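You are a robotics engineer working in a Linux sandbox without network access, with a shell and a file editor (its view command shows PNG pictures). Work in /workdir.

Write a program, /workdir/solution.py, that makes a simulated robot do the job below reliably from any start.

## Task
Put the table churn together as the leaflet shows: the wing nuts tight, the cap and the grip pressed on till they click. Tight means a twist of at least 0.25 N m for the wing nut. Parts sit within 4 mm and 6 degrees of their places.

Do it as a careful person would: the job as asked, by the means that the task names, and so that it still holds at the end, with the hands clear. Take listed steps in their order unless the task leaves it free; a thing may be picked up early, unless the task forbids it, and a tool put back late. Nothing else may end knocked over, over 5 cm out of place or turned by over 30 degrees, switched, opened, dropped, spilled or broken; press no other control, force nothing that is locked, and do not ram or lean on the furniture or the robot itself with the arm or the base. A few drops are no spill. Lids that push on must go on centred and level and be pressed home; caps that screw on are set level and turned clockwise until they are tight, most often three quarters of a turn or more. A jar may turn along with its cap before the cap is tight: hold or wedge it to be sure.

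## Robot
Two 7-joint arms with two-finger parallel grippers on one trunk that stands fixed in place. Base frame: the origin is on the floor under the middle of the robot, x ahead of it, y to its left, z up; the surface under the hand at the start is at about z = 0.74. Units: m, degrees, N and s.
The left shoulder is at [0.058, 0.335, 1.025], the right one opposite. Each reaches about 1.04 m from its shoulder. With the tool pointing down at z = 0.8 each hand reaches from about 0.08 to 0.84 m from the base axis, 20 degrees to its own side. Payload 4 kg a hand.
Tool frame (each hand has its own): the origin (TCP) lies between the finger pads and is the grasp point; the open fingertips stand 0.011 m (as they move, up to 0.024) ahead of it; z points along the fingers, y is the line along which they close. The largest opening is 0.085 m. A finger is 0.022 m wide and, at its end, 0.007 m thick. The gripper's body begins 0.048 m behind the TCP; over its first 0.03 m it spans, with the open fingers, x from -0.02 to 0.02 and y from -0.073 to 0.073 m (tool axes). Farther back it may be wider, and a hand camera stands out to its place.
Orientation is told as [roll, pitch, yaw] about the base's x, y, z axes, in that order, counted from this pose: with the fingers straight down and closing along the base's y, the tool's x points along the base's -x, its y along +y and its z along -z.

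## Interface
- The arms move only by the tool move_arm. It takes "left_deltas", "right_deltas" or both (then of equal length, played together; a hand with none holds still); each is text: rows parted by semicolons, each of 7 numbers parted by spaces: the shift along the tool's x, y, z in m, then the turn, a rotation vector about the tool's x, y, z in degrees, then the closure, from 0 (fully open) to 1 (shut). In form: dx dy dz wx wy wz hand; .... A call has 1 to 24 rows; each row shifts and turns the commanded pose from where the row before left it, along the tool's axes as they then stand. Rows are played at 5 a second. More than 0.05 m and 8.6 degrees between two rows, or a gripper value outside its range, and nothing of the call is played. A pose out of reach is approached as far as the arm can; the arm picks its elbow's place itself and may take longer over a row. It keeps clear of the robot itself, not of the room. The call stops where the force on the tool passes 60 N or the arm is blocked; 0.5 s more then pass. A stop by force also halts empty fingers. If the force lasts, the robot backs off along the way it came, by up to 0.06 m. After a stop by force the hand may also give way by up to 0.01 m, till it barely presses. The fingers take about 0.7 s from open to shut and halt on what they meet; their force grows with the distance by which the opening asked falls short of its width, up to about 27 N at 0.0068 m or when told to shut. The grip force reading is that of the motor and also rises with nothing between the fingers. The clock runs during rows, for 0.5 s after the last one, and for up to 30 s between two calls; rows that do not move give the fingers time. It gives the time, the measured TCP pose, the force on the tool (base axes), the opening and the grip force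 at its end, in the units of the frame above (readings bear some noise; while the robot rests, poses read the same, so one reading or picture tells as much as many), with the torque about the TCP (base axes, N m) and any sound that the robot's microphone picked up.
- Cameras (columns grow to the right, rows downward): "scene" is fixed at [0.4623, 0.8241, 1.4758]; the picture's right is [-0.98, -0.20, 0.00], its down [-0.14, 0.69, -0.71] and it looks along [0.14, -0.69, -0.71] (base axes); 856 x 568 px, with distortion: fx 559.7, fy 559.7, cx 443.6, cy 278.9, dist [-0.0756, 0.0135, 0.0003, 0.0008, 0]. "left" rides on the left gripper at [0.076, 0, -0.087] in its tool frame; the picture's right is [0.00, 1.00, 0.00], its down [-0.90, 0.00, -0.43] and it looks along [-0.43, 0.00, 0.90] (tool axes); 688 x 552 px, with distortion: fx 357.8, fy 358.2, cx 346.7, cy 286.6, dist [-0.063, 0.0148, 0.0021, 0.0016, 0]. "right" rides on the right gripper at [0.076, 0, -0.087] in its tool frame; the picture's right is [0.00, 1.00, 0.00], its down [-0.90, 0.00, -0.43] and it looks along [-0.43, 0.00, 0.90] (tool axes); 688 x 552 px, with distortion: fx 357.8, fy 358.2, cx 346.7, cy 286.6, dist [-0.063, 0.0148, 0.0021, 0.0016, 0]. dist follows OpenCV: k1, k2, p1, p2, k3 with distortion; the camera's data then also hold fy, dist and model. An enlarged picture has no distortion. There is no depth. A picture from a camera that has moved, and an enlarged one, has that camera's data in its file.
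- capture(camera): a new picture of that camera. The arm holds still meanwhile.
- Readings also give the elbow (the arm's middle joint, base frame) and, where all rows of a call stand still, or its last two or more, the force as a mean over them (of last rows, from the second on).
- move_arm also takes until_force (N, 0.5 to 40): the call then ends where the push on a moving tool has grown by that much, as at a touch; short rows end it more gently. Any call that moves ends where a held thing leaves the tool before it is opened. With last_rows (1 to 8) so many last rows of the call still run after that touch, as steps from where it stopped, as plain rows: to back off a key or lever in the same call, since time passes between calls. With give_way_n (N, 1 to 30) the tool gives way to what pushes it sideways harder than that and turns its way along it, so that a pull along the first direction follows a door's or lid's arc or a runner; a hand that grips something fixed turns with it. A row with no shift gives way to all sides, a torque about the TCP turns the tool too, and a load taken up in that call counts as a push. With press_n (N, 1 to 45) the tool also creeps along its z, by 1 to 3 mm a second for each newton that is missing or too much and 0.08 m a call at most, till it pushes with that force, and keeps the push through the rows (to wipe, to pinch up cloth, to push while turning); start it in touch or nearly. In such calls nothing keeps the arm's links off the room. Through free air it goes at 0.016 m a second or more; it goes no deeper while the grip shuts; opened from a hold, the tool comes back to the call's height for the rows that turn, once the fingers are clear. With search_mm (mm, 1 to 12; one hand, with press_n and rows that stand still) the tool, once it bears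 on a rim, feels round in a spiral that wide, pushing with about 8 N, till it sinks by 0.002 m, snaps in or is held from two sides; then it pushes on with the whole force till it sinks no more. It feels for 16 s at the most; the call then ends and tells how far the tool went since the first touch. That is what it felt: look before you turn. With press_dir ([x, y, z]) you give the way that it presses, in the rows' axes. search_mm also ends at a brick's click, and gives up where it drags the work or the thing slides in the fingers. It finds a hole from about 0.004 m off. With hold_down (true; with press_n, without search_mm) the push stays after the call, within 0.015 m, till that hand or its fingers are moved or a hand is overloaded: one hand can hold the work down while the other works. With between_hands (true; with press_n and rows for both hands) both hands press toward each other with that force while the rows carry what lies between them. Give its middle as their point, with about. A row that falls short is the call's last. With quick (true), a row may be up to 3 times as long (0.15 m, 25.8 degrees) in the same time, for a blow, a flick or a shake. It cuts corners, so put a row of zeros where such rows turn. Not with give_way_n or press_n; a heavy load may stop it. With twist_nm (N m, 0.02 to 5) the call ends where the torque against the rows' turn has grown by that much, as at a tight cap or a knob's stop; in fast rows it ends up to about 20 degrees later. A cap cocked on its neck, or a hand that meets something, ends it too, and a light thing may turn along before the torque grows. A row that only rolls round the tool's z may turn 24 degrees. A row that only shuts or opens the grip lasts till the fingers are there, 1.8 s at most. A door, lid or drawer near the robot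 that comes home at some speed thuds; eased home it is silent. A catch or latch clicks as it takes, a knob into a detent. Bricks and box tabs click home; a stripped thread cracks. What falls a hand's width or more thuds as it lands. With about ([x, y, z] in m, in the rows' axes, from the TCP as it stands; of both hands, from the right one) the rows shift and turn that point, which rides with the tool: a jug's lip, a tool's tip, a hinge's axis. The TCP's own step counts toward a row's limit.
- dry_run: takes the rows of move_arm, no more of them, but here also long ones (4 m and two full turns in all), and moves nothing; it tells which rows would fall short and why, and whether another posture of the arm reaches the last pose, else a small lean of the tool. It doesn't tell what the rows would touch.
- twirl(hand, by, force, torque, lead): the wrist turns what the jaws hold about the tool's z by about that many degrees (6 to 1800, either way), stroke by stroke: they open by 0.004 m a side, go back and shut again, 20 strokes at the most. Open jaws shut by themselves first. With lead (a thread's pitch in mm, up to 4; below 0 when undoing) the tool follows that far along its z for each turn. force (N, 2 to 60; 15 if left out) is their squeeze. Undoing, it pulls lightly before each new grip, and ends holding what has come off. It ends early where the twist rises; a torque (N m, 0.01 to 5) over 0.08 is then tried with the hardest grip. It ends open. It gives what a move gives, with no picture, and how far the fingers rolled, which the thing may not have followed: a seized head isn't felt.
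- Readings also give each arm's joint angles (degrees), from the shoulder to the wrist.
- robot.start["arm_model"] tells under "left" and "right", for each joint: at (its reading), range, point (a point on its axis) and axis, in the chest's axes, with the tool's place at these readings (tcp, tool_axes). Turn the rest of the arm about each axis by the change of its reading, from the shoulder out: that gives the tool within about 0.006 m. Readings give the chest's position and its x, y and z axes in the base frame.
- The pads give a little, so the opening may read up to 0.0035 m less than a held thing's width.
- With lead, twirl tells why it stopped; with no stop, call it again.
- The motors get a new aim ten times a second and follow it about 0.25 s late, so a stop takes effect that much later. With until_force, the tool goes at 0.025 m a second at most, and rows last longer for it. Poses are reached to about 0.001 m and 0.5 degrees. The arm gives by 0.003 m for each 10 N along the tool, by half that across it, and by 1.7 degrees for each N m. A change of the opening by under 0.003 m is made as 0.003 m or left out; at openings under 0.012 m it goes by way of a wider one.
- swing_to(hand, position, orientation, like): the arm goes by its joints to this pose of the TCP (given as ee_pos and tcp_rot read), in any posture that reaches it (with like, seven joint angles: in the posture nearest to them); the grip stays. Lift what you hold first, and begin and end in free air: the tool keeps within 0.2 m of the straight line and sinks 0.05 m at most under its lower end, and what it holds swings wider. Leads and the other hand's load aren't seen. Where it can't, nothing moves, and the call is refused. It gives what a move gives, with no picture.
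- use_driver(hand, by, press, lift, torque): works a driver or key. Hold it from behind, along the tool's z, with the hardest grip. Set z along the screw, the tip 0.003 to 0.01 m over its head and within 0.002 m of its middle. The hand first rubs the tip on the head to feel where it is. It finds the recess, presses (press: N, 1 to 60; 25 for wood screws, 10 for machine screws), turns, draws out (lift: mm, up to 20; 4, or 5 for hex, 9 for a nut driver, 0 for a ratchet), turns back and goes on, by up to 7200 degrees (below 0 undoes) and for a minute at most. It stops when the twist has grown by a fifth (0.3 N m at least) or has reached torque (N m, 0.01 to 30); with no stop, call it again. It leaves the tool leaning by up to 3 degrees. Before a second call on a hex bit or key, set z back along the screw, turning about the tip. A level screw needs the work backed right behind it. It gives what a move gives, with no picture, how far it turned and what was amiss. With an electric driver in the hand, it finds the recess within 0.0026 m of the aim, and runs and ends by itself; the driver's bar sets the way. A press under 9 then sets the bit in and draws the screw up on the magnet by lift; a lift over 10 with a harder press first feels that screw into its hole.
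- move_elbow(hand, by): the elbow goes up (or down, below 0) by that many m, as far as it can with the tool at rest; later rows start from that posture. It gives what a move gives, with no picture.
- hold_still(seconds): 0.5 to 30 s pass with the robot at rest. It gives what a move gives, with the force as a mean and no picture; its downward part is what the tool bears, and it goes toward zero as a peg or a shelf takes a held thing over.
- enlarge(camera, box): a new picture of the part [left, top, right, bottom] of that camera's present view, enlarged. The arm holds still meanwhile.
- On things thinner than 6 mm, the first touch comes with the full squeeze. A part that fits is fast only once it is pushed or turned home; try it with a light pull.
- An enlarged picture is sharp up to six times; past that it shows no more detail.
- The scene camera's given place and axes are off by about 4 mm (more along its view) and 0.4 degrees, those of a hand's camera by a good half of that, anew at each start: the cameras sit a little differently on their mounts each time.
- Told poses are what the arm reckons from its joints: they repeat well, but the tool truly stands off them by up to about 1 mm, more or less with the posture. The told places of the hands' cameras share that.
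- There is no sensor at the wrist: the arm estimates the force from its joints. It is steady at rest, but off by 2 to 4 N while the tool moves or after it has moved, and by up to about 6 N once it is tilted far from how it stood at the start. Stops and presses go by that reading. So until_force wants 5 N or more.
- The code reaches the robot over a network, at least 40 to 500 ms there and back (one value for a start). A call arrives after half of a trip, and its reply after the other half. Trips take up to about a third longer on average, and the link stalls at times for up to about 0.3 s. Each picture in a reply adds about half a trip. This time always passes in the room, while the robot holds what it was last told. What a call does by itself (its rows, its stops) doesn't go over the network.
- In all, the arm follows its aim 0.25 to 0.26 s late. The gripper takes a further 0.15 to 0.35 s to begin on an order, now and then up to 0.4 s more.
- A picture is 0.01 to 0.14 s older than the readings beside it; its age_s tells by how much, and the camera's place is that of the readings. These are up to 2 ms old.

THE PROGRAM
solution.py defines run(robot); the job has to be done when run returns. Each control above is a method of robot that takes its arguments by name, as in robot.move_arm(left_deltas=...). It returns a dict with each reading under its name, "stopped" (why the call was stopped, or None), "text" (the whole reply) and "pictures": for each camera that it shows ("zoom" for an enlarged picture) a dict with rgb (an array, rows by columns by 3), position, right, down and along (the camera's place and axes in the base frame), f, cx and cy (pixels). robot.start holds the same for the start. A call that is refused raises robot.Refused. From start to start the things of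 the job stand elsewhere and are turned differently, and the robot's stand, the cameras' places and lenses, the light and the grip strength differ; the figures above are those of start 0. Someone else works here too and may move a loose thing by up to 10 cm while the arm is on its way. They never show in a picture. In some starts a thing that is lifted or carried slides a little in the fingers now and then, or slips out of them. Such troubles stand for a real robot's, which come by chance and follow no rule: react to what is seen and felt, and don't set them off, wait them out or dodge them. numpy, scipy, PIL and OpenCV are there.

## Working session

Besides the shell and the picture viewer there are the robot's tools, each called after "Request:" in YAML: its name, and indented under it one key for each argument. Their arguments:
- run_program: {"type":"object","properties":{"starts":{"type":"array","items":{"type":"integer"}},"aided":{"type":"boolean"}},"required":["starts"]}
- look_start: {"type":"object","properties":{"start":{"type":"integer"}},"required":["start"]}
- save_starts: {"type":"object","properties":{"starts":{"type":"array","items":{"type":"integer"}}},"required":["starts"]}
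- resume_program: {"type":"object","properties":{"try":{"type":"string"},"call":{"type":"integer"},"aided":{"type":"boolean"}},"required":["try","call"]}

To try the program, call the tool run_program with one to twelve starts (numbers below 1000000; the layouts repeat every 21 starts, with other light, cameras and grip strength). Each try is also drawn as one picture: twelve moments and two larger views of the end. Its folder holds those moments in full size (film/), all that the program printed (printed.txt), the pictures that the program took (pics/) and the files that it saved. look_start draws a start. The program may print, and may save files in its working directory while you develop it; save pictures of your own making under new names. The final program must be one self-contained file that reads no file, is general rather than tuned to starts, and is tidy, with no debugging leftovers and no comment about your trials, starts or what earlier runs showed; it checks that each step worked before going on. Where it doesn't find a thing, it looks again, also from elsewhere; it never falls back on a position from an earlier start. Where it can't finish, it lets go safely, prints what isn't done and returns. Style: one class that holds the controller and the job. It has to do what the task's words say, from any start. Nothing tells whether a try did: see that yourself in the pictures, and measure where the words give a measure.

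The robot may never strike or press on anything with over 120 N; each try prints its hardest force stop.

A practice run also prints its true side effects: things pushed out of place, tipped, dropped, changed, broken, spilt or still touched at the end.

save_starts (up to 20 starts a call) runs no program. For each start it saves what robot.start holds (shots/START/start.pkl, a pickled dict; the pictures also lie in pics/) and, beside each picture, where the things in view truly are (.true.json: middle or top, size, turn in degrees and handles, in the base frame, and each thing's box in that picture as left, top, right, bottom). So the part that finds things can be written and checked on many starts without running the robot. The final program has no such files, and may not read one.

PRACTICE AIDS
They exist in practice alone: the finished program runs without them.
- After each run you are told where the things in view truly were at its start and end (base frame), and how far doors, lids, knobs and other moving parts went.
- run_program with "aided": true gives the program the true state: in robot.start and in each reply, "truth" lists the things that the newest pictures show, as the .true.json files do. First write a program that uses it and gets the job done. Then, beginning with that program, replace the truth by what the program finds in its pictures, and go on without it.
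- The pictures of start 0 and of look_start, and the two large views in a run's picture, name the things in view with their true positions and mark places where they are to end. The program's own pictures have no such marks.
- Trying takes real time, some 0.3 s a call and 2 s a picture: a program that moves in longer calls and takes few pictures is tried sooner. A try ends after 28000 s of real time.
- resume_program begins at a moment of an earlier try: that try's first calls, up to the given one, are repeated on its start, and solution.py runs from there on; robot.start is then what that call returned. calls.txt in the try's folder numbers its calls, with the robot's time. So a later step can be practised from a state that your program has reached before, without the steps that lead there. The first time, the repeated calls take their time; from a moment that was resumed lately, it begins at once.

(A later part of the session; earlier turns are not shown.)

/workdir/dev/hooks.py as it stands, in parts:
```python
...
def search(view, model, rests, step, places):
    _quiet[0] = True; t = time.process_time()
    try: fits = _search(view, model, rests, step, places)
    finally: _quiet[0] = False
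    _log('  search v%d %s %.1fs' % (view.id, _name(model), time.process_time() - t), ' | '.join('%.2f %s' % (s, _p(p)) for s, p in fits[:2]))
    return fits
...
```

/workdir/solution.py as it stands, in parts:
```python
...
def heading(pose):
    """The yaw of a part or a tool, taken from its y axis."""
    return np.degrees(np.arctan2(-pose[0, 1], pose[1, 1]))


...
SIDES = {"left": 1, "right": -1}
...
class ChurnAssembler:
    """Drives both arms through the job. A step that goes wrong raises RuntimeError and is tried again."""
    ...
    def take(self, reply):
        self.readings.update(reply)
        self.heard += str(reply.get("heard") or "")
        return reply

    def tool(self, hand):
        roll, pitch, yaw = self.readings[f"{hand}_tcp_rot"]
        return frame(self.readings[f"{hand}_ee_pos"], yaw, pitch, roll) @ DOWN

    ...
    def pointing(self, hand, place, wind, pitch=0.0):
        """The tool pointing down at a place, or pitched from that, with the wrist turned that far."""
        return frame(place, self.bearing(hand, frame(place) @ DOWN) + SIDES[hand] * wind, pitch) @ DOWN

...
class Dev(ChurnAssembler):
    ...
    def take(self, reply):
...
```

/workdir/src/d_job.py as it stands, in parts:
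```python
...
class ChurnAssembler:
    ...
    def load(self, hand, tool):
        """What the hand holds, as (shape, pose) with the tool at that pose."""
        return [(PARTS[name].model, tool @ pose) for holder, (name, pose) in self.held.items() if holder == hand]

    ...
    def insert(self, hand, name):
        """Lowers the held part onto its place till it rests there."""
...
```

```bash
cd /workdir; cat dev/hooks.py dev/build.py dev/sum.sh dev/lg.sh dev/vv.py dev/ov.py dev/ed.py; nproc; ls runs
```

```text
# ======== development only
import pickle, time, traceback
np.set_printoptions(precision=1, suppress=True, linewidth=200)
_DEV = Record(n=0, me=None, truth={}, t0=time.time())
def _p(pose): return '%s y%.1f l%.1f' % (pose[:3, 3] * 1000, heading(pose), lean(pose))
def _name(model): return [k for k, v in SHAPES.items() if v is model][0]
def _log(*a): print('%6.1f' % _DEV.me.readings['clock'], *a)
def _draw(view, seen):
    im = np.clip(255 * (view.image[..., ::-1] / 255) ** 0.8, 0, 255).astype(np.uint8).copy()
    for p, n in zip(seen.pixels, seen.normals):
        a, b = p + 1j * n * 1.5, p - 1j * n * 1.5
        cv2.line(im, (int(a.real * 16), int(a.imag * 16)), (int(b.real * 16), int(b.imag * 16)), (0, 255, 0), 1, cv2.LINE_AA, 4)
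    return im
_settle, _search = settle, search
_quiet = [False]
def settle(view, model, pose, pivot, span, leeway, others=()):
    share, found = _settle(view, model, pose, pivot, span, leeway, others)
    if not _quiet[0]:
        _DEV.n += 1
        d = inv(pivot) @ found @ inv(pose) @ pivot
        _log('  fit#%d v%d %s %.2f' % (_DEV.n, view.id, _name(model), share), _p(found), 'moved', d[:3, 3] * 1000, Rotation.from_matrix(d[:3, :3]).as_rotvec(degrees=True))
        cv2.imwrite('f%03d.jpg' % _DEV.n, _draw(view, visible(view, model, found, others)))
        pickle.dump((view.id, _name(model), pose, pivot, span, leeway, [(_name(m), p) for m, p in others]), open('f%03d.pkl' % _DEV.n, 'wb'))
    return share, found
def search(view, model, rests, step, places):
    _quiet[0] = True; t = time.process_time()
    try: fits = _search(view, model, rests, step, places)
    finally: _quiet[0] = False
    _log('  search v%d %s %.1fs' % (view.id, _name(model), time.process_time() - t), ' | '.join('%.2f %s' % (s, _p(p)) for s, p in fits[:2]))
    return fits
class Dev(ChurnAssembler):
    views = 0; shut_at = 0
    def take(self, reply):
        if reply.get('stopped'): _log('  STOP', reply['stopped'][:110])
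        if reply.get('heard'): _log('  HEARD', reply['heard'])
        if 'out of reach' in reply['text']: _log('  REACH', [l for l in reply['text'].split('\n') if 'out of reach' in l][0][:120])
        for t in reply.get('truth') or []: _DEV.truth[t['name'] + ('%.1f' % t['centre'][2] if 'nut' in t['name'] else '')] = t
        r = super().take(reply)
        if 'left the tool' in (reply.get('stopped') or ''):
            h = 'left' if '(left' in reply['stopped'] else 'right'
            _log('  SLIP', self.held.get(h, '?')[0], 'since shut %.1f' % (self.readings['clock'] - self.shut_at), self.state(h), 'grip', self.readings[h + '_finger_force'])
            key = self.held.get(h, ' ?')[0].split()[-1]
            for t in reply.get('truth') or []:
                if t['name'].endswith(key): _log('  TRUE', t['name'], t['centre'], t['yaw'], t['tilt'])
        return r
    def view_of(self, hand, picture):
        v = super().view_of(hand, picture); self.views += 1; v.id = self.views
        pickle.dump(({**picture, 'rgb': cv2.imencode('.jpg', picture['rgb'], [1, 97])[1]}, self.tool(hand), self.opening(hand), self.mount_error[hand]), open('v%03d.pkl' % v.id, 'wb'))
        return v
    def state(self, h):
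        r = self.readings
        return 'tcp %s F %s Mz %.2f o %.1f J %s' % (_p(self.tool(h) @ DOWN), np.array(r[h + '_contact_force']), r[h + '_moment'][2], r[h + '_opening'] * 1000, [int(j) for j in r[h + '_joint angles']])
    def lower(self, hand, goal, force=7):
        e = (self.tool(hand) - goal)[:3, 3] * 1000
        r = super().lower(hand, goal, force); _log('  lower from', e, 'to', (self.tool(hand) - goal)[:3, 3] * 1000, self.state(hand)); return r
    def play(self, hand, rows, **k):
        r = super().play(hand, rows, **k)
        if 'twist_nm' in k or (len(rows) == 2 and np.any(rows[1])) or 'about' in k: _log('  play', self.state(hand))
        return r
    def fingers(self, hand, width):
        super().fingers(hand, width)
        if width == 0 and hand not in self.held: self.shut_at = self.readings['clock']; _log('  shut', self.state(hand))
    def calibrate_camera(self, hand):
        super().calibrate_camera(hand); e = self.mount_error[hand]; _log('  cal', e[:3] * 1000, (np.degrees(e[3:]) * 100).round(), _p(self.tub))
    def lift(self, hand, name, tool):
        ih = inv(tool) @ self.loose[name]
        _log('  lift', name, _p(self.loose[name]), 'tool', _p(tool @ DOWN), 'wind %.0f slant %.0f effort %.2f' % (self.wind(hand, tool), np.degrees(np.arctan2(ih[0, 2], -ih[2, 2])), self.effort(hand, name, tool))); super().lift(hand, name, tool)
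    def slide_tub(self, hand, goal):
        _log('  slide', hand, _p(self.tub), '->', _p(goal), 'strain %.3f -> %.3f' % (self.tub_strain(self.tub), self.tub_strain(goal))); super().slide_tub(hand, goal)
    def attempt(self, step, *a):
        _log('=== ', step.__name__, *a, 'real %.0f cpu %.0f' % (time.time() - _DEV.t0, time.process_time()))
        r = super().attempt(step, *a)
        if a and _DEV.truth and a[0] in PARTS:
            for k, t in _DEV.truth.items():
                if a[0].split()[-1] == t['name'].split()[-1] or 'tub' in k: _log('  TRUE', k, t['centre'], t['yaw'], t['tilt'], t['foot_top_z'])
        return r
def run(robot):
    _DEV.me = Dev(robot)
    try: _DEV.me.run()
    except Exception: traceback.print_exc(); print(traceback.format_exc())
    print('-' * 2500)
import sys,glob
s=''.join(open(f).read() for f in sorted(glob.glob('/workdir/src/*.py')))
open('/workdir/dev/sol.py','w').write(s)
for a in sys.argv[1:]: s+=open('/workdir/dev/%s.py'%('hooks' if a=='dev' else a)).read()
open('/workdir/solution.py','w').write(s); compile(s,'solution.py','exec')
#!/bin/bash
# sum.sh runs... : troubles and twist readings
for r in "$@"; do echo "## $r $(grep -E '^ *[0-9.]+ ===  park' $r/printed.txt | awk '{print $1}')"; grep -E "Trouble|SLIP|Not done|REACH|slide|Traceback|Error" $r/printed.txt | sed -e 's/out of reach, approached as far as the arm can//; s/  */ /g' | cut -c1-${W:-140}
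awk '/===/{p=($4=="first"||$4=="second"); if(s)print s; s=p?"  "$4":":""; n=0} p&&/torque grew/{s=s" |"; n=1} p&&n&&/ play /{for(i=1;i<=NF;i++) if($i=="Mz") s=s" "$(i+1)} p&&/TRUE churn/{s=s" tub "$8}' $r/printed.txt | cut -c1-200; done
#!/bin/bash
# lg.sh run [from] [to] : terse log
awk -v a=${2:-0} -v b=${3:-99999} '{ if ($1+0==$1) t=$1+0; if (t>=a && t<=b && $0!="." && $0 !~ /^-----/) print }' /workdir/runs/$1/printed.txt | sed -e 's/STOP stopped in row \([0-9]*\) (\([a-z]*\) hand): the force on the tool changed.*/touch \1/' -e 's/  */ /g' -e 's/\[ /[/g' | cut -c1-${W:-150}
import sys,pickle,cv2,numpy as np
sys.path.insert(0,'/workdir/dev')
import sol
def load(run,i):
    pic,tool,op,me=pickle.load(open('/workdir/runs/%s/v%03d.pkl'%(run,i),'rb'))
    pic['rgb']=cv2.imdecode(pic['rgb'],1)
    v=sol.correct(sol.make_view(pic,tool,op),me); v.opening=op; return v
if __name__=='__main__':
    run=sys.argv[1]; ims=[]
    for i in sys.argv[3:]:
        v=load(run,int(i)); im=v.image[...,::-1].astype(np.uint8).copy(); cv2.putText(im,i,(5,25),0,0.9,(0,255,0),2); ims.append(cv2.resize(im,(516,414),interpolation=cv2.INTER_AREA))
        print(i,(v.tool[:3,3]*1000).round(),round(sol.heading(v.tool)))
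    c=int(sys.argv[2])
    while len(ims)%c: ims.append(ims[0]*0)
    cv2.imwrite('/workdir/view/a.png',np.vstack([np.hstack(ims[k:k+c]) for k in range(0,len(ims),c)]))
import sys,time; sys.path.insert(0,'/workdir/dev')
from vv import *
from sol import *
def overlay(v,model,pose,others=(),size=420):
    seen=visible(v,model,pose,others); px=project(v,carry(pose,model.points))
    lo=np.array([px.real.min(),px.imag.min()]); hi=np.array([px.real.max(),px.imag.max()]); c=(lo+hi)/2; k=size/((hi-lo).max()*1.25)
    M=np.array([[k,0,size/2-k*c[0]],[0,k,size/2-k*c[1]]]); im=cv2.warpAffine(np.clip(255*(v.image[...,::-1]/255)**.75,0,255).astype(np.uint8),M,(size,size),flags=cv2.INTER_CUBIC)
    if len(seen.points)>=12:
        near=max(1.0,0.0004*pixels_per_metre(v,seen.points.mean(0))); off,clear=edge_offsets(v,seen,round(near)+1); full=level(v,1)
        col=full.colours[(seen.colours,*lookup(full,seen.pixels-(near+.7)*seen.normals))]
        for p,o,cl,co in zip(seen.pixels,off,clear,col):
            colr=(0,0,255) if abs(o)>=near else (255,0,255) if co<.3 else (255,255,0) if cl<.5 else (0,255,0)
            cv2.circle(im,(int((k*(p.real-c[0])+size/2)*16),int((k*(p.imag-c[1])+size/2)*16)),24,colr,-1,cv2.LINE_AA,4)
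    cv2.putText(im,'%.2f'%support(v,model,pose,others),(4,18),0,.6,(0,255,0),2)
    return im
def sheet(ims,c):
    ims=list(ims)
    while len(ims)%c: ims.append(ims[0]*0)
    cv2.imwrite('/workdir/view/a.png',np.vstack([np.hstack(ims[k:k+c]) for k in range(0,len(ims),c)]))
def sub(path, pairs):
    s = open(path).read()
    for a, b in pairs:
        assert s.count(a) == 1, (path, a, s.count(a))
        s = s.replace(a, b)
    open(path, 'w').write(s)
2
003_start12
004_start8
005_start8
006_start8
007_start8
008_start8
009_start8
010_start8
011_start8
012_start0
012_start1
012_start8
013_start8
014_start8
015_start8
016_start8
017_start3
018_start3
019_start3
020_start0
020_start1
020_start4
020_start8
021_start4
022_start0
022_start1
022_start2
022_start3
022_start5
022_start8
023_start10
023_start11
023_start12
023_start13
023_start14
023_start15
023_start16
023_start20
023_start4
023_start6
023_start7
023_start9
```

```bash
cd /workdir; W=200 dev/sum.sh runs/022_* runs/023_* | cut -c1-220 | head -150
```

```text
## runs/022_start0 836.5
 10.6 slide left [627.1 128.9 735.4] y101.5 l0.0 -> [527.1 78.9 735.4] y101.5 l0.0 strain 0.099 -> 0.000
Trouble: the dasher does not sit in the fingers as it should
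Trouble: the lid is no longer where it was
  first: | 0.09 0.15 0.14 0.17 0.07 0.06 -0.09 -0.02 0.11 0.06 -0.08 0.07 | -0.16 0.13 0.38 0.42 0.36 0.38 0.41 0.38 0.33 0.35 0.41 0.44 0.42 0.31 0.45 tub 75.0
  second: | -0.10 0.08 0.08 0.27 0.56 tub 72.0
## runs/022_start1 720.0
 9.3 slide left [565.4 97.2 738.2] y5.6 l0.0 -> [515.4 47.2 738.2] y5.6 l0.0 strain 0.064 -> 0.000
  first: | -0.16 0.06 -0.08 -0.03 -0.12 -0.11 -0.19 -0.14 -0.10 -0.01 0.11 0.02 | 0.07 0.17 0.12 0.11 0.10 0.12 0.09 0.06 0.04 0.01 0.04 0.07 0.09 -0.01 -0.04 | -0.11 0.27 0.39 0.49 0.56 tub -173.0
  second: | 0.09 0.13 0.11 0.09 0.07 0.10 0.21 0.11 -0.06 0.15 0.07 0.11 0.14 -0.03 0.05 0.11 0.16 0.06 0.01 0.07 | -0.10 0.07 0.07 0.17 0.39 0.52 0.67 tub 179.0
## runs/022_start2 776.7
 11.5 slide left [564.2 98.2 737.4] y27.9 l0.0 -> [514.2 98.2 737.4] y-22.1 l0.0 strain 0.075 -> 0.000
 32.5 REACH left hand : row 1 (row 1: the arm can't take that pose from this posture; 
 53.3 slide left [527.9 111.1 737.7] y-7.3 l0.0 -> [517.9 111.1 737.7] y-32.3 l0.0 strain 0.031 -> 0.000
 708.7 REACH right hand : row 8 (row 8: joint 6 at its end (1 is at the shoulder); shor
 712.4 REACH right hand : row 1 (row 1: joint 6 at its end (1 is at the shoulder); shor
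 715.4 REACH right hand : row 1 (row 1: joint 6 at its end (1 is at the shoulder); shor
  first: | 0.02 0.50 0.55 tub 155.0
  second: | 0.26 0.38 0.44 0.59 tub 154.0
## runs/022_start3 827.2
 10.7 slide left [564.6 16.4 738.7] y73.8 l0.0 -> [544.6 16.4 738.7] y73.8 l0.0 strain 0.013 -> 0.000
  first: | 0.04 0.30 0.30 0.48 0.75 tub 77.0
  second: | 0.12 0.20 0.31 0.30 0.55 tub 74.0
## runs/022_start5 766.8
 10.8 slide left [637.7 18.6 739.3] y29.7 l0.0 -> [547.7 -21.4 739.3] y29.7 l0.0 strain 0.089 -> 0.000
  first: | -0.16 0.20 0.52 0.56 tub 42.0
  second: | 0.04 0.19 0.40 0.34 0.59 tub 42.0
## runs/022_start8 833.1
 11.0 slide left [600.6 131.7 738.4] y115.8 l0.0 -> [550.6 81.7 738.4] y115.8 l0.0 strain 0.064 -> 0.000
Trouble: the tub has been moved out of reach
 632.1 slide left [559. 86.4 740.7] y88.0 l0.0 -> [549. 76.4 740.7] y113.0 l0.0 strain 0.040 -> 0.000
 769.2 REACH right hand : row 8 (row 8: joint 6 at its end (1 is at the shoulder); shor
  first: | -0.17 0.28 0.33 0.45 0.52 0.45 0.45 0.52 0.47 0.54 tub 108.0
  second: | -0.10 0.17 0.26 0.27 0.38 0.41 0.50 0.41 0.47 0.19 0.41 0.50 0.47 0.29 0.42 tub 88.0
## runs/023_start10 285.6
 10.7 slide left [621. 37.8 741.6] y108.8 l0.0 -> [601. 17.8 741.6] y108.8 l0.0 strain 0.025 -> 0.000
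 38.8 slide left [603.2 16. 742.4] y104.8 l0.0 -> [593.2 16. 742.4] y104.8 l0.0 strain 0.005 -> 0.000
 150.4 SLIP can since shut 3.1 tcp [ 651.7 205.9 1024. ] y49.1 l0.1 F [0.2 1.6 1. ] Mz 0.19 o 0.0 J [3, 45, -23, 45, 16, 91, 111] grip 23.3
Trouble: the left arm stopped: stopped in row 14 (left hand): the held thing left the tool; the commanded pose is now the measured one
Trouble: the fingers met something over the can
Trouble: the fingers missed the can
Trouble: the can cannot be taken as it lies
Trouble: the can cannot be taken as it lies
Trouble: the can cannot be taken as it lies
Not done: the can, the dasher, the lid, the bridge, the first nut, the second nut, the crank, the cap, the grip, turning the crank across the bridge
## runs/023_start11 855.4
 12.2 slide left [614.6 65.3 736.7] y65.8 l0.0 -> [524.6 25.3 736.7] y65.8 l0.0 strain 0.085 -> 0.000
 746.9 REACH right hand : row 1 (row 1: joint 6 at its end (1 is at the shoulder); shor
  first: | -0.04 0.34 0.53 0.51 0.65 0.71 tub 62.0
  second: | -0.03 0.42 0.70 0.71 0.87 tub 58.0
## runs/023_start12 856.2
 15.1 slide right [648.8 -80.6 736.7] y5.1 l0.0 -> [568.8 -40.6 736.7] y5.1 l0.0 strain 0.084 -> 0.000
 457.2 SLIP second nut since shut 1.7 tcp [ 635.6 -447.3 932.7] y173.0 l0.3 F [-2.2 -0.8 -1.1] Mz 0.00 o 0.0 J [-3, 43, 17, 64, -12, 73, 12] grip 15.1
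Trouble: the right arm stopped: stopped in row 6 (right hand): the held thing left the tool; the commanded pose is now the measured one
Trouble: the right arm stopped: stopped in row 24 (right hand): the force on the tool passed its limit at 66 N (the readings are from after the stop); the commanded pose is now the measured one
Trouble: the second nut is nowhere to be seen
Trouble: the second nut is no longer where it was
Trouble: the second nut is nowhere to be seen
Trouble: the second nut is nowhere to be seen
Not done: the second nut, the crank, the cap, the grip, turning the crank across the bridge
  first: | 0.11 0.29 0.55 0.59 0.40 0.69 tub -9.0
  second: tub -5.0
## runs/023_start13 816.8
 9.9 slide left [620.7 17.4 742.2] y39.3 l0.0 -> [550.7 -22.6 742.2] y39.3 l0.0 strain 0.074 -> 0.000
 55.4 slide right [550.6 -7.8 741.3] y49.3 l0.0 -> [540.6 -7.8 741.3] y49.3 l0.0 strain 0.004 -> 0.000
  first: | -0.02 0.25 0.33 0.53 0.66 tub 46.0
  second: | 0.10 0.44 0.70 tub 45.0
## runs/023_start14 1023.6
 12.0 slide left [632.1 46.2 738.8] y73.0 l0.0 -> [542.1 16.2 738.8] y73.0 l0.0 strain 0.081 -> 0.000
 697.2 SLIP crank since shut 2.1 tcp [ 441.2 -226.9 929.4] y-86.5 l0.3 F [ 1.1 1.4 -0.5] Mz -0.16 o 0.0 J [-20, 27, -49, 105, 23, 58, 55] grip 28.0
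Trouble: the right arm stopped: stopped in row 6 (right hand): the held thing left the tool; the commanded pose is now the measured one
 728.9 SLIP crank since shut 2.0 tcp [ 439.1 -146.5 920.7] y83.4 l0.1 F [-0.3 1.6 -1.3] Mz -0.08 o 0.0 J [21, 23, -5, 102, 2, 54, -125] grip 28.5
Trouble: the right arm stopped: stopped in row 5 (right hand): the held thing left the tool; the commanded pose is now the measured one
Trouble: the crank is nowhere to be seen
Trouble: the crank is nowhere to be seen
Trouble: the crank is nowhere to be seen
Trouble: the crank is nowhere to be seen
Not done: the crank, the cap, the grip, turning the crank across the bridge
  first: | -0.24 0.26 0.69 tub 68.0
  second: | -0.17 0.19 0.49 0.26 0.36 0.14 0.22 0.26 tub 68.0
## runs/023_start15 1048.5
 10.7 slide left [582. 68. 736.3] y68.4 l0.0 -> [522. 28. 736.3] y68.4 l0.0 strain 0.061 -> 0.000
 653.6 SLIP crank since shut 1.9 tcp [ 453.4 -217.6 961.3] y-87.7 l0.4 F [-0.6 -1.9 -0.9] Mz 0.04 o 0.0 J [-17, 25, -46, 99, 19, 63, 56] grip 28.7
Trouble: the right arm stopped: stopped in row 7 (right hand): the held thing left the tool; the commanded pose is now the measured one
Trouble: the crank is no longer where it was
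Trouble: the crank is no longer where it was
Trouble: the crank is no longer where it was
Trouble: the crank is no longer where it was
Trouble: the crank is no longer where it was
Not done: the crank, the cap, the grip, turning the crank across the bridge
  first: | 0.14 0.38 0.27 0.41 0.19 0.25 0.19 0.09 | 0.05 0.36 0.32 0.28 0.48 0.53 0.56 0.70 tub -109.0
  second: | -0.10 0.36 0.56 0.36 0.60 0.81 tub -110.0
## runs/023_start16 835.1
Trouble: the crank is no longer where it was
 589.5 SLIP crank since shut 1.6 tcp [ 432.7 -226.6 914.4] y-101.7 l0.3 F [-0.9 1.3 1.7] Mz -0.21 o 0.0 J [-22, 29, -52, 107, 27, 56, 35] grip 31.7
Trouble: the right arm stopped: stopped in row 5 (right hand): the held thing left the tool; the commanded pose is now the measured one
Trouble: the crank is nowhere to be seen
Trouble: the crank is nowhere to be seen
Trouble: the crank is nowhere to be seen
Trouble: the crank is nowhere to be seen
Not done: the crank, the cap, the grip, turning the crank across the bridge
  first: | -0.35 0.07 0.09 0.10 0.12 0.12 0.29 0.25 0.42 0.35 tub -67.0
  second: | -0.25 0.15 0.45 0.22 0.52 0.46 tub -68.0
## runs/023_start20 751.9
 14.5 slide right [696.3 -40.9 739.9] y125.8 l0.0 -> [596.3 -0.9 739.9] y125.8 l0.0 strain 0.100 -> 0.000
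  first: | -0.08 0.18 0.16 0.14 0.36 0.44 0.56 0.56 tub 123.0
  second: | -0.15 0.16 0.21 0.17 0.35 0.30 0.42 0.60 0.54 tub 123.0
## runs/023_start4 719.8
 202.0 SLIP bridge since shut 1.8 tcp [ 596.2 -307.7 951.5] y-16.8 l0.2 F [0. 1.3 2.3] Mz -0.24 o 0.0 J [0, 35, -3, 75, 1, 69, 159] grip 28.5
Trouble: the right arm stopped: stopped in row 6 (right hand): the held thing left the tool; the commanded pose is now the measured one
 220.1 SLIP bridge since shut 1.8 tcp [ 585.3 -302.7 960.5] y-13.8 l0.3 F [-0.2 0.5 1.9] Mz -0.13 o 6.8 J [0, 33, -5, 76, 2, 70, 161] grip 1.7
Trouble: the right arm stopped: stopped in row 7 (right hand): the held thing left the tool; the commanded pose is now the measured one
  first: | -0.21 -0.04 -0.01 -0.14 -0.11 0.07 -0.13 -0.13 -0.14 -0.15 | -0.09 0.39 0.59 tub -45.0
  second: | 0.06 0.09 0.32 0.30 0.56 0.63 tub -47.0
## runs/023_start6 998.7
 16.3 slide right [597.8 -32.9 738. ] y30.1 l0.0 -> [557.8 -32.9 738. ] y30.1 l0.0 strain 0.032 -> 0.000
 19.9 REACH right hand : row 1 (row 1: joint 1 at its end (1 is at the shoulder); shor
 20.8 REACH right hand : row 1 (row 1: joint 1 at its end (1 is at the shoulder); shor
 22.0 REACH right hand : row 2 (row 2: joint 1 at its end (1 is at the shoulder); shor
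 23.0 REACH right hand : row 3 (row 3: joint 1 at its end (1 is at the shoulder); shor
 25.0 REACH right hand : row 1 (row 1: joint 1 at its end (1 is at the shoulder); shor
 27.4 REACH right hand : row 1 (row 1: joint 1 at its end (1 is at the shoulder); shor
 29.4 REACH right hand : row 1 (row 1: joint 1 at its end (1 is at the shoulder); shor
 30.2 slide right [598.2 -32.9 736.6] y30.1 l0.0 -> [558.2 -32.9 736.6] y30.1 l0.0 strain 0.032 -> 0.000
 33.4 REACH right hand : row 1 (row 1: joint 1 at its end (1 is at the shoulder); shor
 34.3 REACH right hand : row 1 (row 1: joint 1 at its end (1 is at the shoulder); shor
 35.5 REACH right hand : row 3 (row 3: joint 1 at its end (1 is at the shoulder); shor
 36.6 REACH right hand : row 3 (row 3: joint 1 at its end (1 is at the shoulder); shor
 38.6 REACH right hand : row 1 (row 1: joint 1 at its end (1 is at the shoulder); shor
 41.0 REACH right hand : row 1 (row 1: joint 1 at its end (1 is at the shoulder); shor
 43.1 REACH right hand : row 1 (row 1: joint 1 at its end (1 is at the shoulder); shor
 44.1 slide right [598.3 -33.4 736.5] y30.1 l0.0 -> [558.3 -33.4 736.5] y30.1 l0.0 strain 0.032 -> 0.000
 47.2 REACH right hand : row 1 (row 1: joint 1 at its end (1 is at the shoulder); shor
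 48.0 REACH right hand : row 1 (row 1: joint 1 at its end (1 is at the shoulder); shor
 49.2 REACH right hand : row 3 (row 3: joint 1 at its end (1 is at the shoulder); shor
 50.4 REACH right hand : row 4 (row 4: joint 1 at its end (1 is at the shoulder); shor
 52.6 REACH right hand : row 1 (row 1: joint 1 at its end (1 is at the shoulder); shor
 55.0 REACH right hand : row 1 (row 1: joint 1 at its end (1 is at the shoulder); shor
 57.0 REACH right hand : row 2 (row 2: joint 1 at its end (1 is at the shoulder); shor
 58.0 slide right [598.1 -33.7 736.6] y30.2 l0.0 -> [558.1 -33.7 736.6] y30.2 l0.0 strain 0.032 -> 0.000
 61.4 REACH right hand : row 1 (row 1: joint 1 at its end (1 is at the shoulder); shor
 62.2 REACH right hand : row 1 (row 1: joint 1 at its end (1 is at the shoulder); shor
 63.4 REACH right hand : row 2 (row 2: joint 1 at its end (1 is at the shoulder); shor
 64.4 REACH right hand : row 5 (row 5: joint 1 at its end (1 is at the shoulder); shor
 66.8 REACH right hand : row 1 (row 1: joint 1 at its end (1 is at the shoulder); shor
 69.1 REACH right hand : row 1 (row 1: joint 1 at its end (1 is at the shoulder); shor
 71.1 REACH right hand : row 2 (row 2: joint 1 at its end (1 is at the shoulder); shor
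 72.1 slide right [598.3 -33.7 737.2] y30.2 l0.0 -> [558.3 -33.7 737.2] y30.2 l0.0 strain 0.032 -> 0.000
 75.4 REACH right hand : row 1 (row 1: joint 1 at its end (1 is at the shoulder); shor
 76.2 REACH right hand : row 1 (row 1: joint 1 at its end (1 is at the shoulder); shor
```

```bash
cd /workdir; cp solution.py dev/solution_dev_v3.py; cat > dev/x2.py <<'EOF'

def run(robot):
    me = ChurnAssembler(robot)
    np.set_printoptions(precision=3, suppress=True, linewidth=200)
    print({k: v for k, v in robot.start.items() if 'joint' in k or 'ee_pos' in k or 'tcp_rot' in k})
    for hand in SIDES:
        t = me.tool(hand)
        pose = me.pointing(hand, (0.47, 0.47 * SIDES[hand], 1.1), 20)
        try:
            r = me.take(robot.swing_to(hand=hand, position=[float(v) for v in pose[:3, 3]], orientation=[0, 0, float(heading(pose))], like=[-25, 25, -15, 85, 10, 75, 140]))
            print(r['text'][:300], r[hand + '_joint angles'], r['clock'], r[hand+'_ee_pos'], r[hand+'_tcp_rot'])
        except robot.Refused as e: print('refused', e)
    for rows in ("0 0 0.1 0 0 0 0; 0.05 0 0 0 30 0 0", "-0.6 0 0.1 0 0 0 0; 0.6 0 0 0 0 0 0; 0 0 0 0 0 -170 0;0 0 0 0 0 -170 0", "0 0 0.3 0 0 0 0; 0 0 0 0 -80 0 0", "0 0 0.3 0 0 0 0; 0 0 0 0 80 0 0"):
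        t0 = __import__('time').time()
        r = robot.dry_run(right_deltas=rows)
        print({k: v for k, v in r.items() if k != 'pictures'}, __import__('time').time() - t0)
    print('-' * 2500)
EOF
python3 dev/build.py x2
```

```text
(no output)
```

Request:
run_program:
  starts: [6]

```text
start 6: the program ran to its end; ended at 11 s after 6 calls; force stops 0; side effects: none; picture: runs/024_start6/film.png
truly, at the start (base frame, m): churn tub middle [0.598, -0.034, 0.825], turned -150.0 degrees; cream can middle [0.65, 0.332, 0.796], turned -90.0 degrees; dasher middle [0.576, 0.236, 0.826], turned -70.0 degrees; can lid middle [0.505, 0.334, 0.757], turned -90.0 degrees; red bridge middle [0.554, -0.275, 0.751], turned 1.0 degrees; black crank middle [0.475, -0.372, 0.766], turned -81.0 degrees; wing nut middle [0.641, -0.343, 0.754], turned -19.0 degrees; wing nut middle [0.642, -0.409, 0.754], turned 11.0 degrees; shaft cap middle [0.556, -0.345, 0.752], turned -89.0 degrees; wooden grip middle [0.526, -0.39, 0.756], turned 170.0 degrees; crank tray middle [0.556, -0.345, 0.747], turned -89.0 degrees; cream can tray middle [0.58, 0.286, 0.747], turned -90.0 degrees
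truly, at the end (base frame, m): churn tub middle [0.598, -0.034, 0.825], turned -150.0 degrees; cream can middle [0.65, 0.332, 0.796], turned -90.0 degrees; dasher middle [0.576, 0.236, 0.826], turned -70.0 degrees; can lid middle [0.505, 0.334, 0.757], turned -90.0 degrees; red bridge middle [0.554, -0.275, 0.751], turned 1.0 degrees; black crank middle [0.475, -0.372, 0.766], turned -81.0 degrees; wing nut middle [0.641, -0.343, 0.754], turned -19.0 degrees; wing nut middle [0.642, -0.409, 0.754], turned 11.0 degrees; shaft cap middle [0.556, -0.345, 0.752], turned -89.0 degrees; wooden grip middle [0.526, -0.39, 0.756], turned 170.0 degrees; crank tray middle [0.556, -0.345, 0.747], turned -89.0 degrees; cream can tray middle [0.58, 0.286, 0.747], turned -90.0 degrees
-------------------------------------------------------------------------------------------------------------------------------------------------------------------------------------------------------------------------------------------------------------------------------------------------------------------------------------------------------------------------------------------------------------------------------------------------------------------------------------------------------------------------------------------------------------------------------------------------------------------------------------------------------------------------------------------------------------------------------------------------------------------------------------------------------------------------------------------------------------------------------------------------------------------------------------------------------------------------------------------------------------------------------------------------------------------------------------------------------------------------------------------------------------------------------------------------------------------------------------------------------------------------------------------------------------------------------------------------------------------------------------------------------------------------------------------------------------------------------------------------------------------------------------------------------------------------------------------------------------------------------------------------------------------------------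--------------------------------------------------------------------------------------------------------------------------------------------------------------------------------------------------------------------------------------------------------------------------------------------------------------------------------------------------------------------------------------------------------------------------------------------------------------------------------------------------------------------------------------------------------------------------------------------------------------------------------------------------------------------------------------------------------------------------------------------------------------------------------------------------------------------------------------------------------------------------------------------------------------------
```

```bash
cd /workdir; cut -c1-900 runs/024_start6/printed.txt | grep -v '^-----'; python3 - <<'EOF'
import json,glob
for s in range(21):
    f=glob.glob('shots/%d/pics/*scene.true.json'%s)[0]
    t=json.load(open(f))
    t=t if isinstance(t,list) else t.get('things',t)
    print(s,[(x['name'][:5],x.get('centre'),x.get('size'),x.get('yaw')) for x in t if 'tray' in x['name']])
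EOF
```

```text
{'left_ee_pos': [0.4465, 0.1089, 1.1311], 'left_tcp_rot': [0.0, -0.1, -0.1], 'left_joint angles': [14.3, 19.9, -23.8, 68.3, 7.9, 93.3, 143.6], 'right_ee_pos': [0.4172, -0.3488, 1.1255], 'right_tcp_rot': [0.1, -0.1, -0.1], 'right_joint angles': [114.4, -31.7, 78.5, 87.2, 31.3, 98.2, 147.2]}
clock: 3.2
left_ee_pos: [0.4697, 0.4705, 1.0998]
left_tcp_rot: [-0.1, 0.2, 38.0]
left_contact_force: [-2.0, 0.0, 0.4]
left_moment: [-0.06, -0.3, 0.12]
left_opening: 0.0853
left_finger_force: 0.1
left_joint angles: [-39.8, 19.2, -30.5, 76.0, 9.5, 87.4, 152.3]
left_elbow: [0.16, 0.4221, 1.4232]
right_ [-39.8, 19.2, -30.5, 76.0, 9.5, 87.4, 152.3] 3.2 [0.4697, 0.4705, 1.0998] [-0.1, 0.2, 38.0]
clock: 10.8
left_ee_pos: [0.47, 0.4701, 1.0999]
left_tcp_rot: [0.0, 0.2, 37.9]
left_contact_force: [-1.0, 0.4, -0.4]
left_moment: [-0.07, -0.2, 0.14]
left_opening: 0.0853
left_finger_force: 0.1
left_joint angles: [-39.7, 19.2, -30.4, 76.0, 9.5, 87.4, 152.3]
left_elbow: [0.1601, 0.4209, 1.4229]
right [-38.5, 18.8, -28.8, 76.3, 9.2, 87.1, 152.4] 10.8 [0.4698, -0.4697, 1.1] [-0.2, -0.1, -38.1]
{'stopped': None, 'text': 'every row is in reach', 'every row is in reach': ''} 0.6795523166656494
{'stopped': None, 'text': 'right hand would fall short: row 1, 2, 3, 4 (row 1: joint 4, 6 at its end (1 is at the shoulder); short by 0.383 m and 0.0 degrees; another posture of the arm reaches the last pose)', 'right hand would fall short': 'row 1, 2, 3, 4 (row 1: joint 4, 6 at its end (1 is at the shoulder); short by 0.383 m and 0.0 degrees; another posture of the arm reaches the last pose)'} 0.5592830181121826
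{'stopped': None, 'text': 'right hand would fall short: row 2 (row 2: joint 4 at its end (1 is at the shoulder); short by 0.0 m and 39.0 degrees; another posture of the arm reaches the last pose)', 'right hand would fall short': 'row 2 (row 2: joint 4 at its end (1 is at the shoulder); short by 0.0 m and 39.0 degrees; another posture of the arm reaches the last pose)'} 0.23460078239440918
{'stopped': None, 'text': 'right hand would fall short: row 2 (row 2: joint 6 at its end (1 is at the shoulder); short by 0.0 m and 22.0 degrees; no clear posture reaches the last pose from here; it does with the tool turned by [-10.0, -19.0, -21.0] degrees about the base axes)', 'right hand would fall short': 'row 2 (row 2: joint 6 at its end (1 is at the shoulder); short by 0.0 m and 22.0 degrees; no clear posture reaches the last pose from here; it does with the tool turned by [-10.0, -19.0, -21.0] degrees about the base axes)'} 0.24248528480529785
0 [('crank', [0.62, -0.167, 0.747], [0.24, 0.28, 0.014], -77.0)]
1 [('cream', [0.547, 0.368, 0.747], [0.24, 0.28, 0.014], -87.0), ('crank', [0.542, -0.22, 0.747], [0.24, 0.28, 0.014], -85.0)]
2 [('crank', [0.571, -0.16, 0.747], [0.24, 0.28, 0.014], -92.0), ('cream', [0.564, 0.4, 0.747], [0.24, 0.28, 0.014], -109.0)]
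3 [('cream', [0.547, 0.331, 0.747], [0.24, 0.28, 0.014], -77.0), ('crank', [0.559, -0.265, 0.747], [0.24, 0.28, 0.014], -92.0)]
4 [('crank', [0.574, -0.375, 0.747], [0.24, 0.28, 0.014], -107.0), ('cream', [0.547, 0.213, 0.747], [0.24, 0.28, 0.014], -87.0)]
5 [('cream', [0.597, 0.321, 0.747], [0.24, 0.28, 0.014], -84.0), ('crank', [0.634, -0.269, 0.747], [0.24, 0.28, 0.014], -80.0)]
6 [('crank', [0.556, -0.345, 0.747], [0.24, 0.28, 0.014], -89.0), ('cream', [0.58, 0.286, 0.747], [0.24, 0.28, 0.014], -90.0)]
7 [('crank', [0.658, -0.231, 0.747], [0.24, 0.28, 0.014], -94.0), ('cream', [0.631, 0.375, 0.747], [0.24, 0.28, 0.014], -89.0)]
8 [('crank', [0.533, -0.175, 0.747], [0.24, 0.28, 0.014], -87.0)]
9 [('crank', [0.657, -0.34, 0.747], [0.24, 0.28, 0.014], -92.0)]
10 [('cream', [0.632, 0.339, 0.747], [0.24, 0.28, 0.014], -84.0), ('crank', [0.636, -0.261, 0.747], [0.24, 0.28, 0.014], -89.0)]
11 [('crank', [0.574, -0.238, 0.747], [0.24, 0.28, 0.014], -99.0), ('cream', [0.554, 0.365, 0.747], [0.24, 0.28, 0.014], -97.0)]
12 [('cream', [0.564, 0.23, 0.747], [0.24, 0.28, 0.014], -76.0), ('crank', [0.574, -0.357, 0.747], [0.24, 0.28, 0.014], -107.0)]
13 [('crank', [0.553, -0.278, 0.747], [0.24, 0.28, 0.014], -86.0), ('cream', [0.525, 0.326, 0.747], [0.24, 0.28, 0.014], -85.0)]
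14 [('cream', [0.557, 0.35, 0.747], [0.24, 0.28, 0.014], -88.0), ('crank', [0.525, -0.234, 0.747], [0.24, 0.28, 0.014], -95.0)]
15 [('crank', [0.537, -0.227, 0.747], [0.24, 0.28, 0.014], -96.0)]
16 [('crank', [0.486, -0.272, 0.747], [0.24, 0.28, 0.014], -79.0), ('cream', [0.497, 0.313, 0.747], [0.24, 0.28, 0.014], -86.0)]
17 [('cream', [0.513, 0.237, 0.747], [0.24, 0.28, 0.014], -77.0), ('crank', [0.529, -0.368, 0.747], [0.24, 0.28, 0.014], -92.0)]
18 [('crank', [0.637, -0.187, 0.747], [0.24, 0.28, 0.014], -103.0)]
19 [('crank', [0.559, -0.328, 0.747], [0.24, 0.28, 0.014], -91.0), ('cream', [0.563, 0.288, 0.747], [0.24, 0.28, 0.014], -71.0)]
20 [('cream', [0.655, 0.259, 0.747], [0.24, 0.28, 0.014], -84.0)]
```

```bash
cd /workdir; grep -E "search v[0-9]+ (can|bridge|crank) " runs/023_start9/printed.txt | head -8 | cut -c1-160; grep -E "search v[0-9]+ (can|bridge) " runs/023_start10/printed.txt | head -8 | cut -c1-160; python3 - <<'EOF'
import sys; sys.path.insert(0,'dev')
from vv import *
import re
ims=[]
for run,key in (('023_start9','can'),('023_start9','bridge'),('023_start16','can'),('023_start20','bridge')):
    i=int(re.search(r'search v(\d+) %s '%key,open('runs/%s/printed.txt'%run).read()).group(1)); v=load(run,i); print(run,i); ims.append(v.image[...,::-1].astype(np.uint8))
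cv2.imwrite('view/a.png',np.vstack([np.hstack(ims[:2]),np.hstack(ims[2:])]))
EOF
```

```text
  90.4   search v15 can 0.2s 0.77 [740.2 285.9 743. ] y-1.1 l0.0 | 0.28 [747.7 284.9 742.9] y0.8 l0.0
  90.4   search v16 can 0.0s 0.70 [739.7 286.3 743.3] y3.9 l0.0 | 0.21 [746.5 287.5 744.1] y2.8 l0.0
 211.7   search v40 bridge 0.5s 0.96 [ 656.7 -270.5  743.2] y178.3 l0.0 | 0.96 [ 656.7 -270.5  743.2] y178.3 l0.0
 211.7   search v40 crank 0.3s 0.84 [ 530.4 -419.3  743. ] y67.4 l0.0 | 0.24 [ 539.8 -314.9  742.9] y-77.6 l0.0
 247.9   search v48 crank 0.0s 
 247.9   search v48 crank 0.0s 
 410.3   search v56 crank 0.0s 
 410.3   search v56 crank 0.3s 0.26 [ 926.9 -251.7  742.8] y25.7 l0.0 | 0.20 [ 971.5 -218.3  743.2] y-162.6 l0.0
 126.1   search v18 can 0.2s 0.79 [697.1 390.6 742.5] y0.6 l0.0 | 0.18 [668.4 283.9 742.8] y-1.1 l0.0
 157.1   search v21 can 0.0s 
 157.1   search v21 can 0.0s 
 157.1   search v21 can 0.2s 0.20 [914.8 193.9 742.5] y-0.2 l0.0 | 0.20 [832.4 220.5 743.3] y0.6 l0.0
 157.1   search v21 can 2.0s 0.58 [754.5 647.5 789.6] y-179.0 l91.2 | 0.57 [754.5 647.2 789.5] y-179.1 l91.1
 157.1   search v22 can 0.0s 0.13 [692.6 631.1 742.2] y0.7 l0.0 | 0.10 [693.8 658.3 743.2] y-1.8 l0.0
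 157.1   search v22 can 0.1s 0.42 [754.7 648.  789.5] y-179.4 l91.6 | 0.42 [754.7 648.3 789.4] y-179.4 l91.6
 161.2   search v23 can 0.0s 0.07 [702.6 657.8 744. ] y2.1 l0.0 | 0.03 [713.9 638.5 742.7] y-2.1 l0.0
023_start9 15
023_start9 40
023_start16 14
023_start20 40
```

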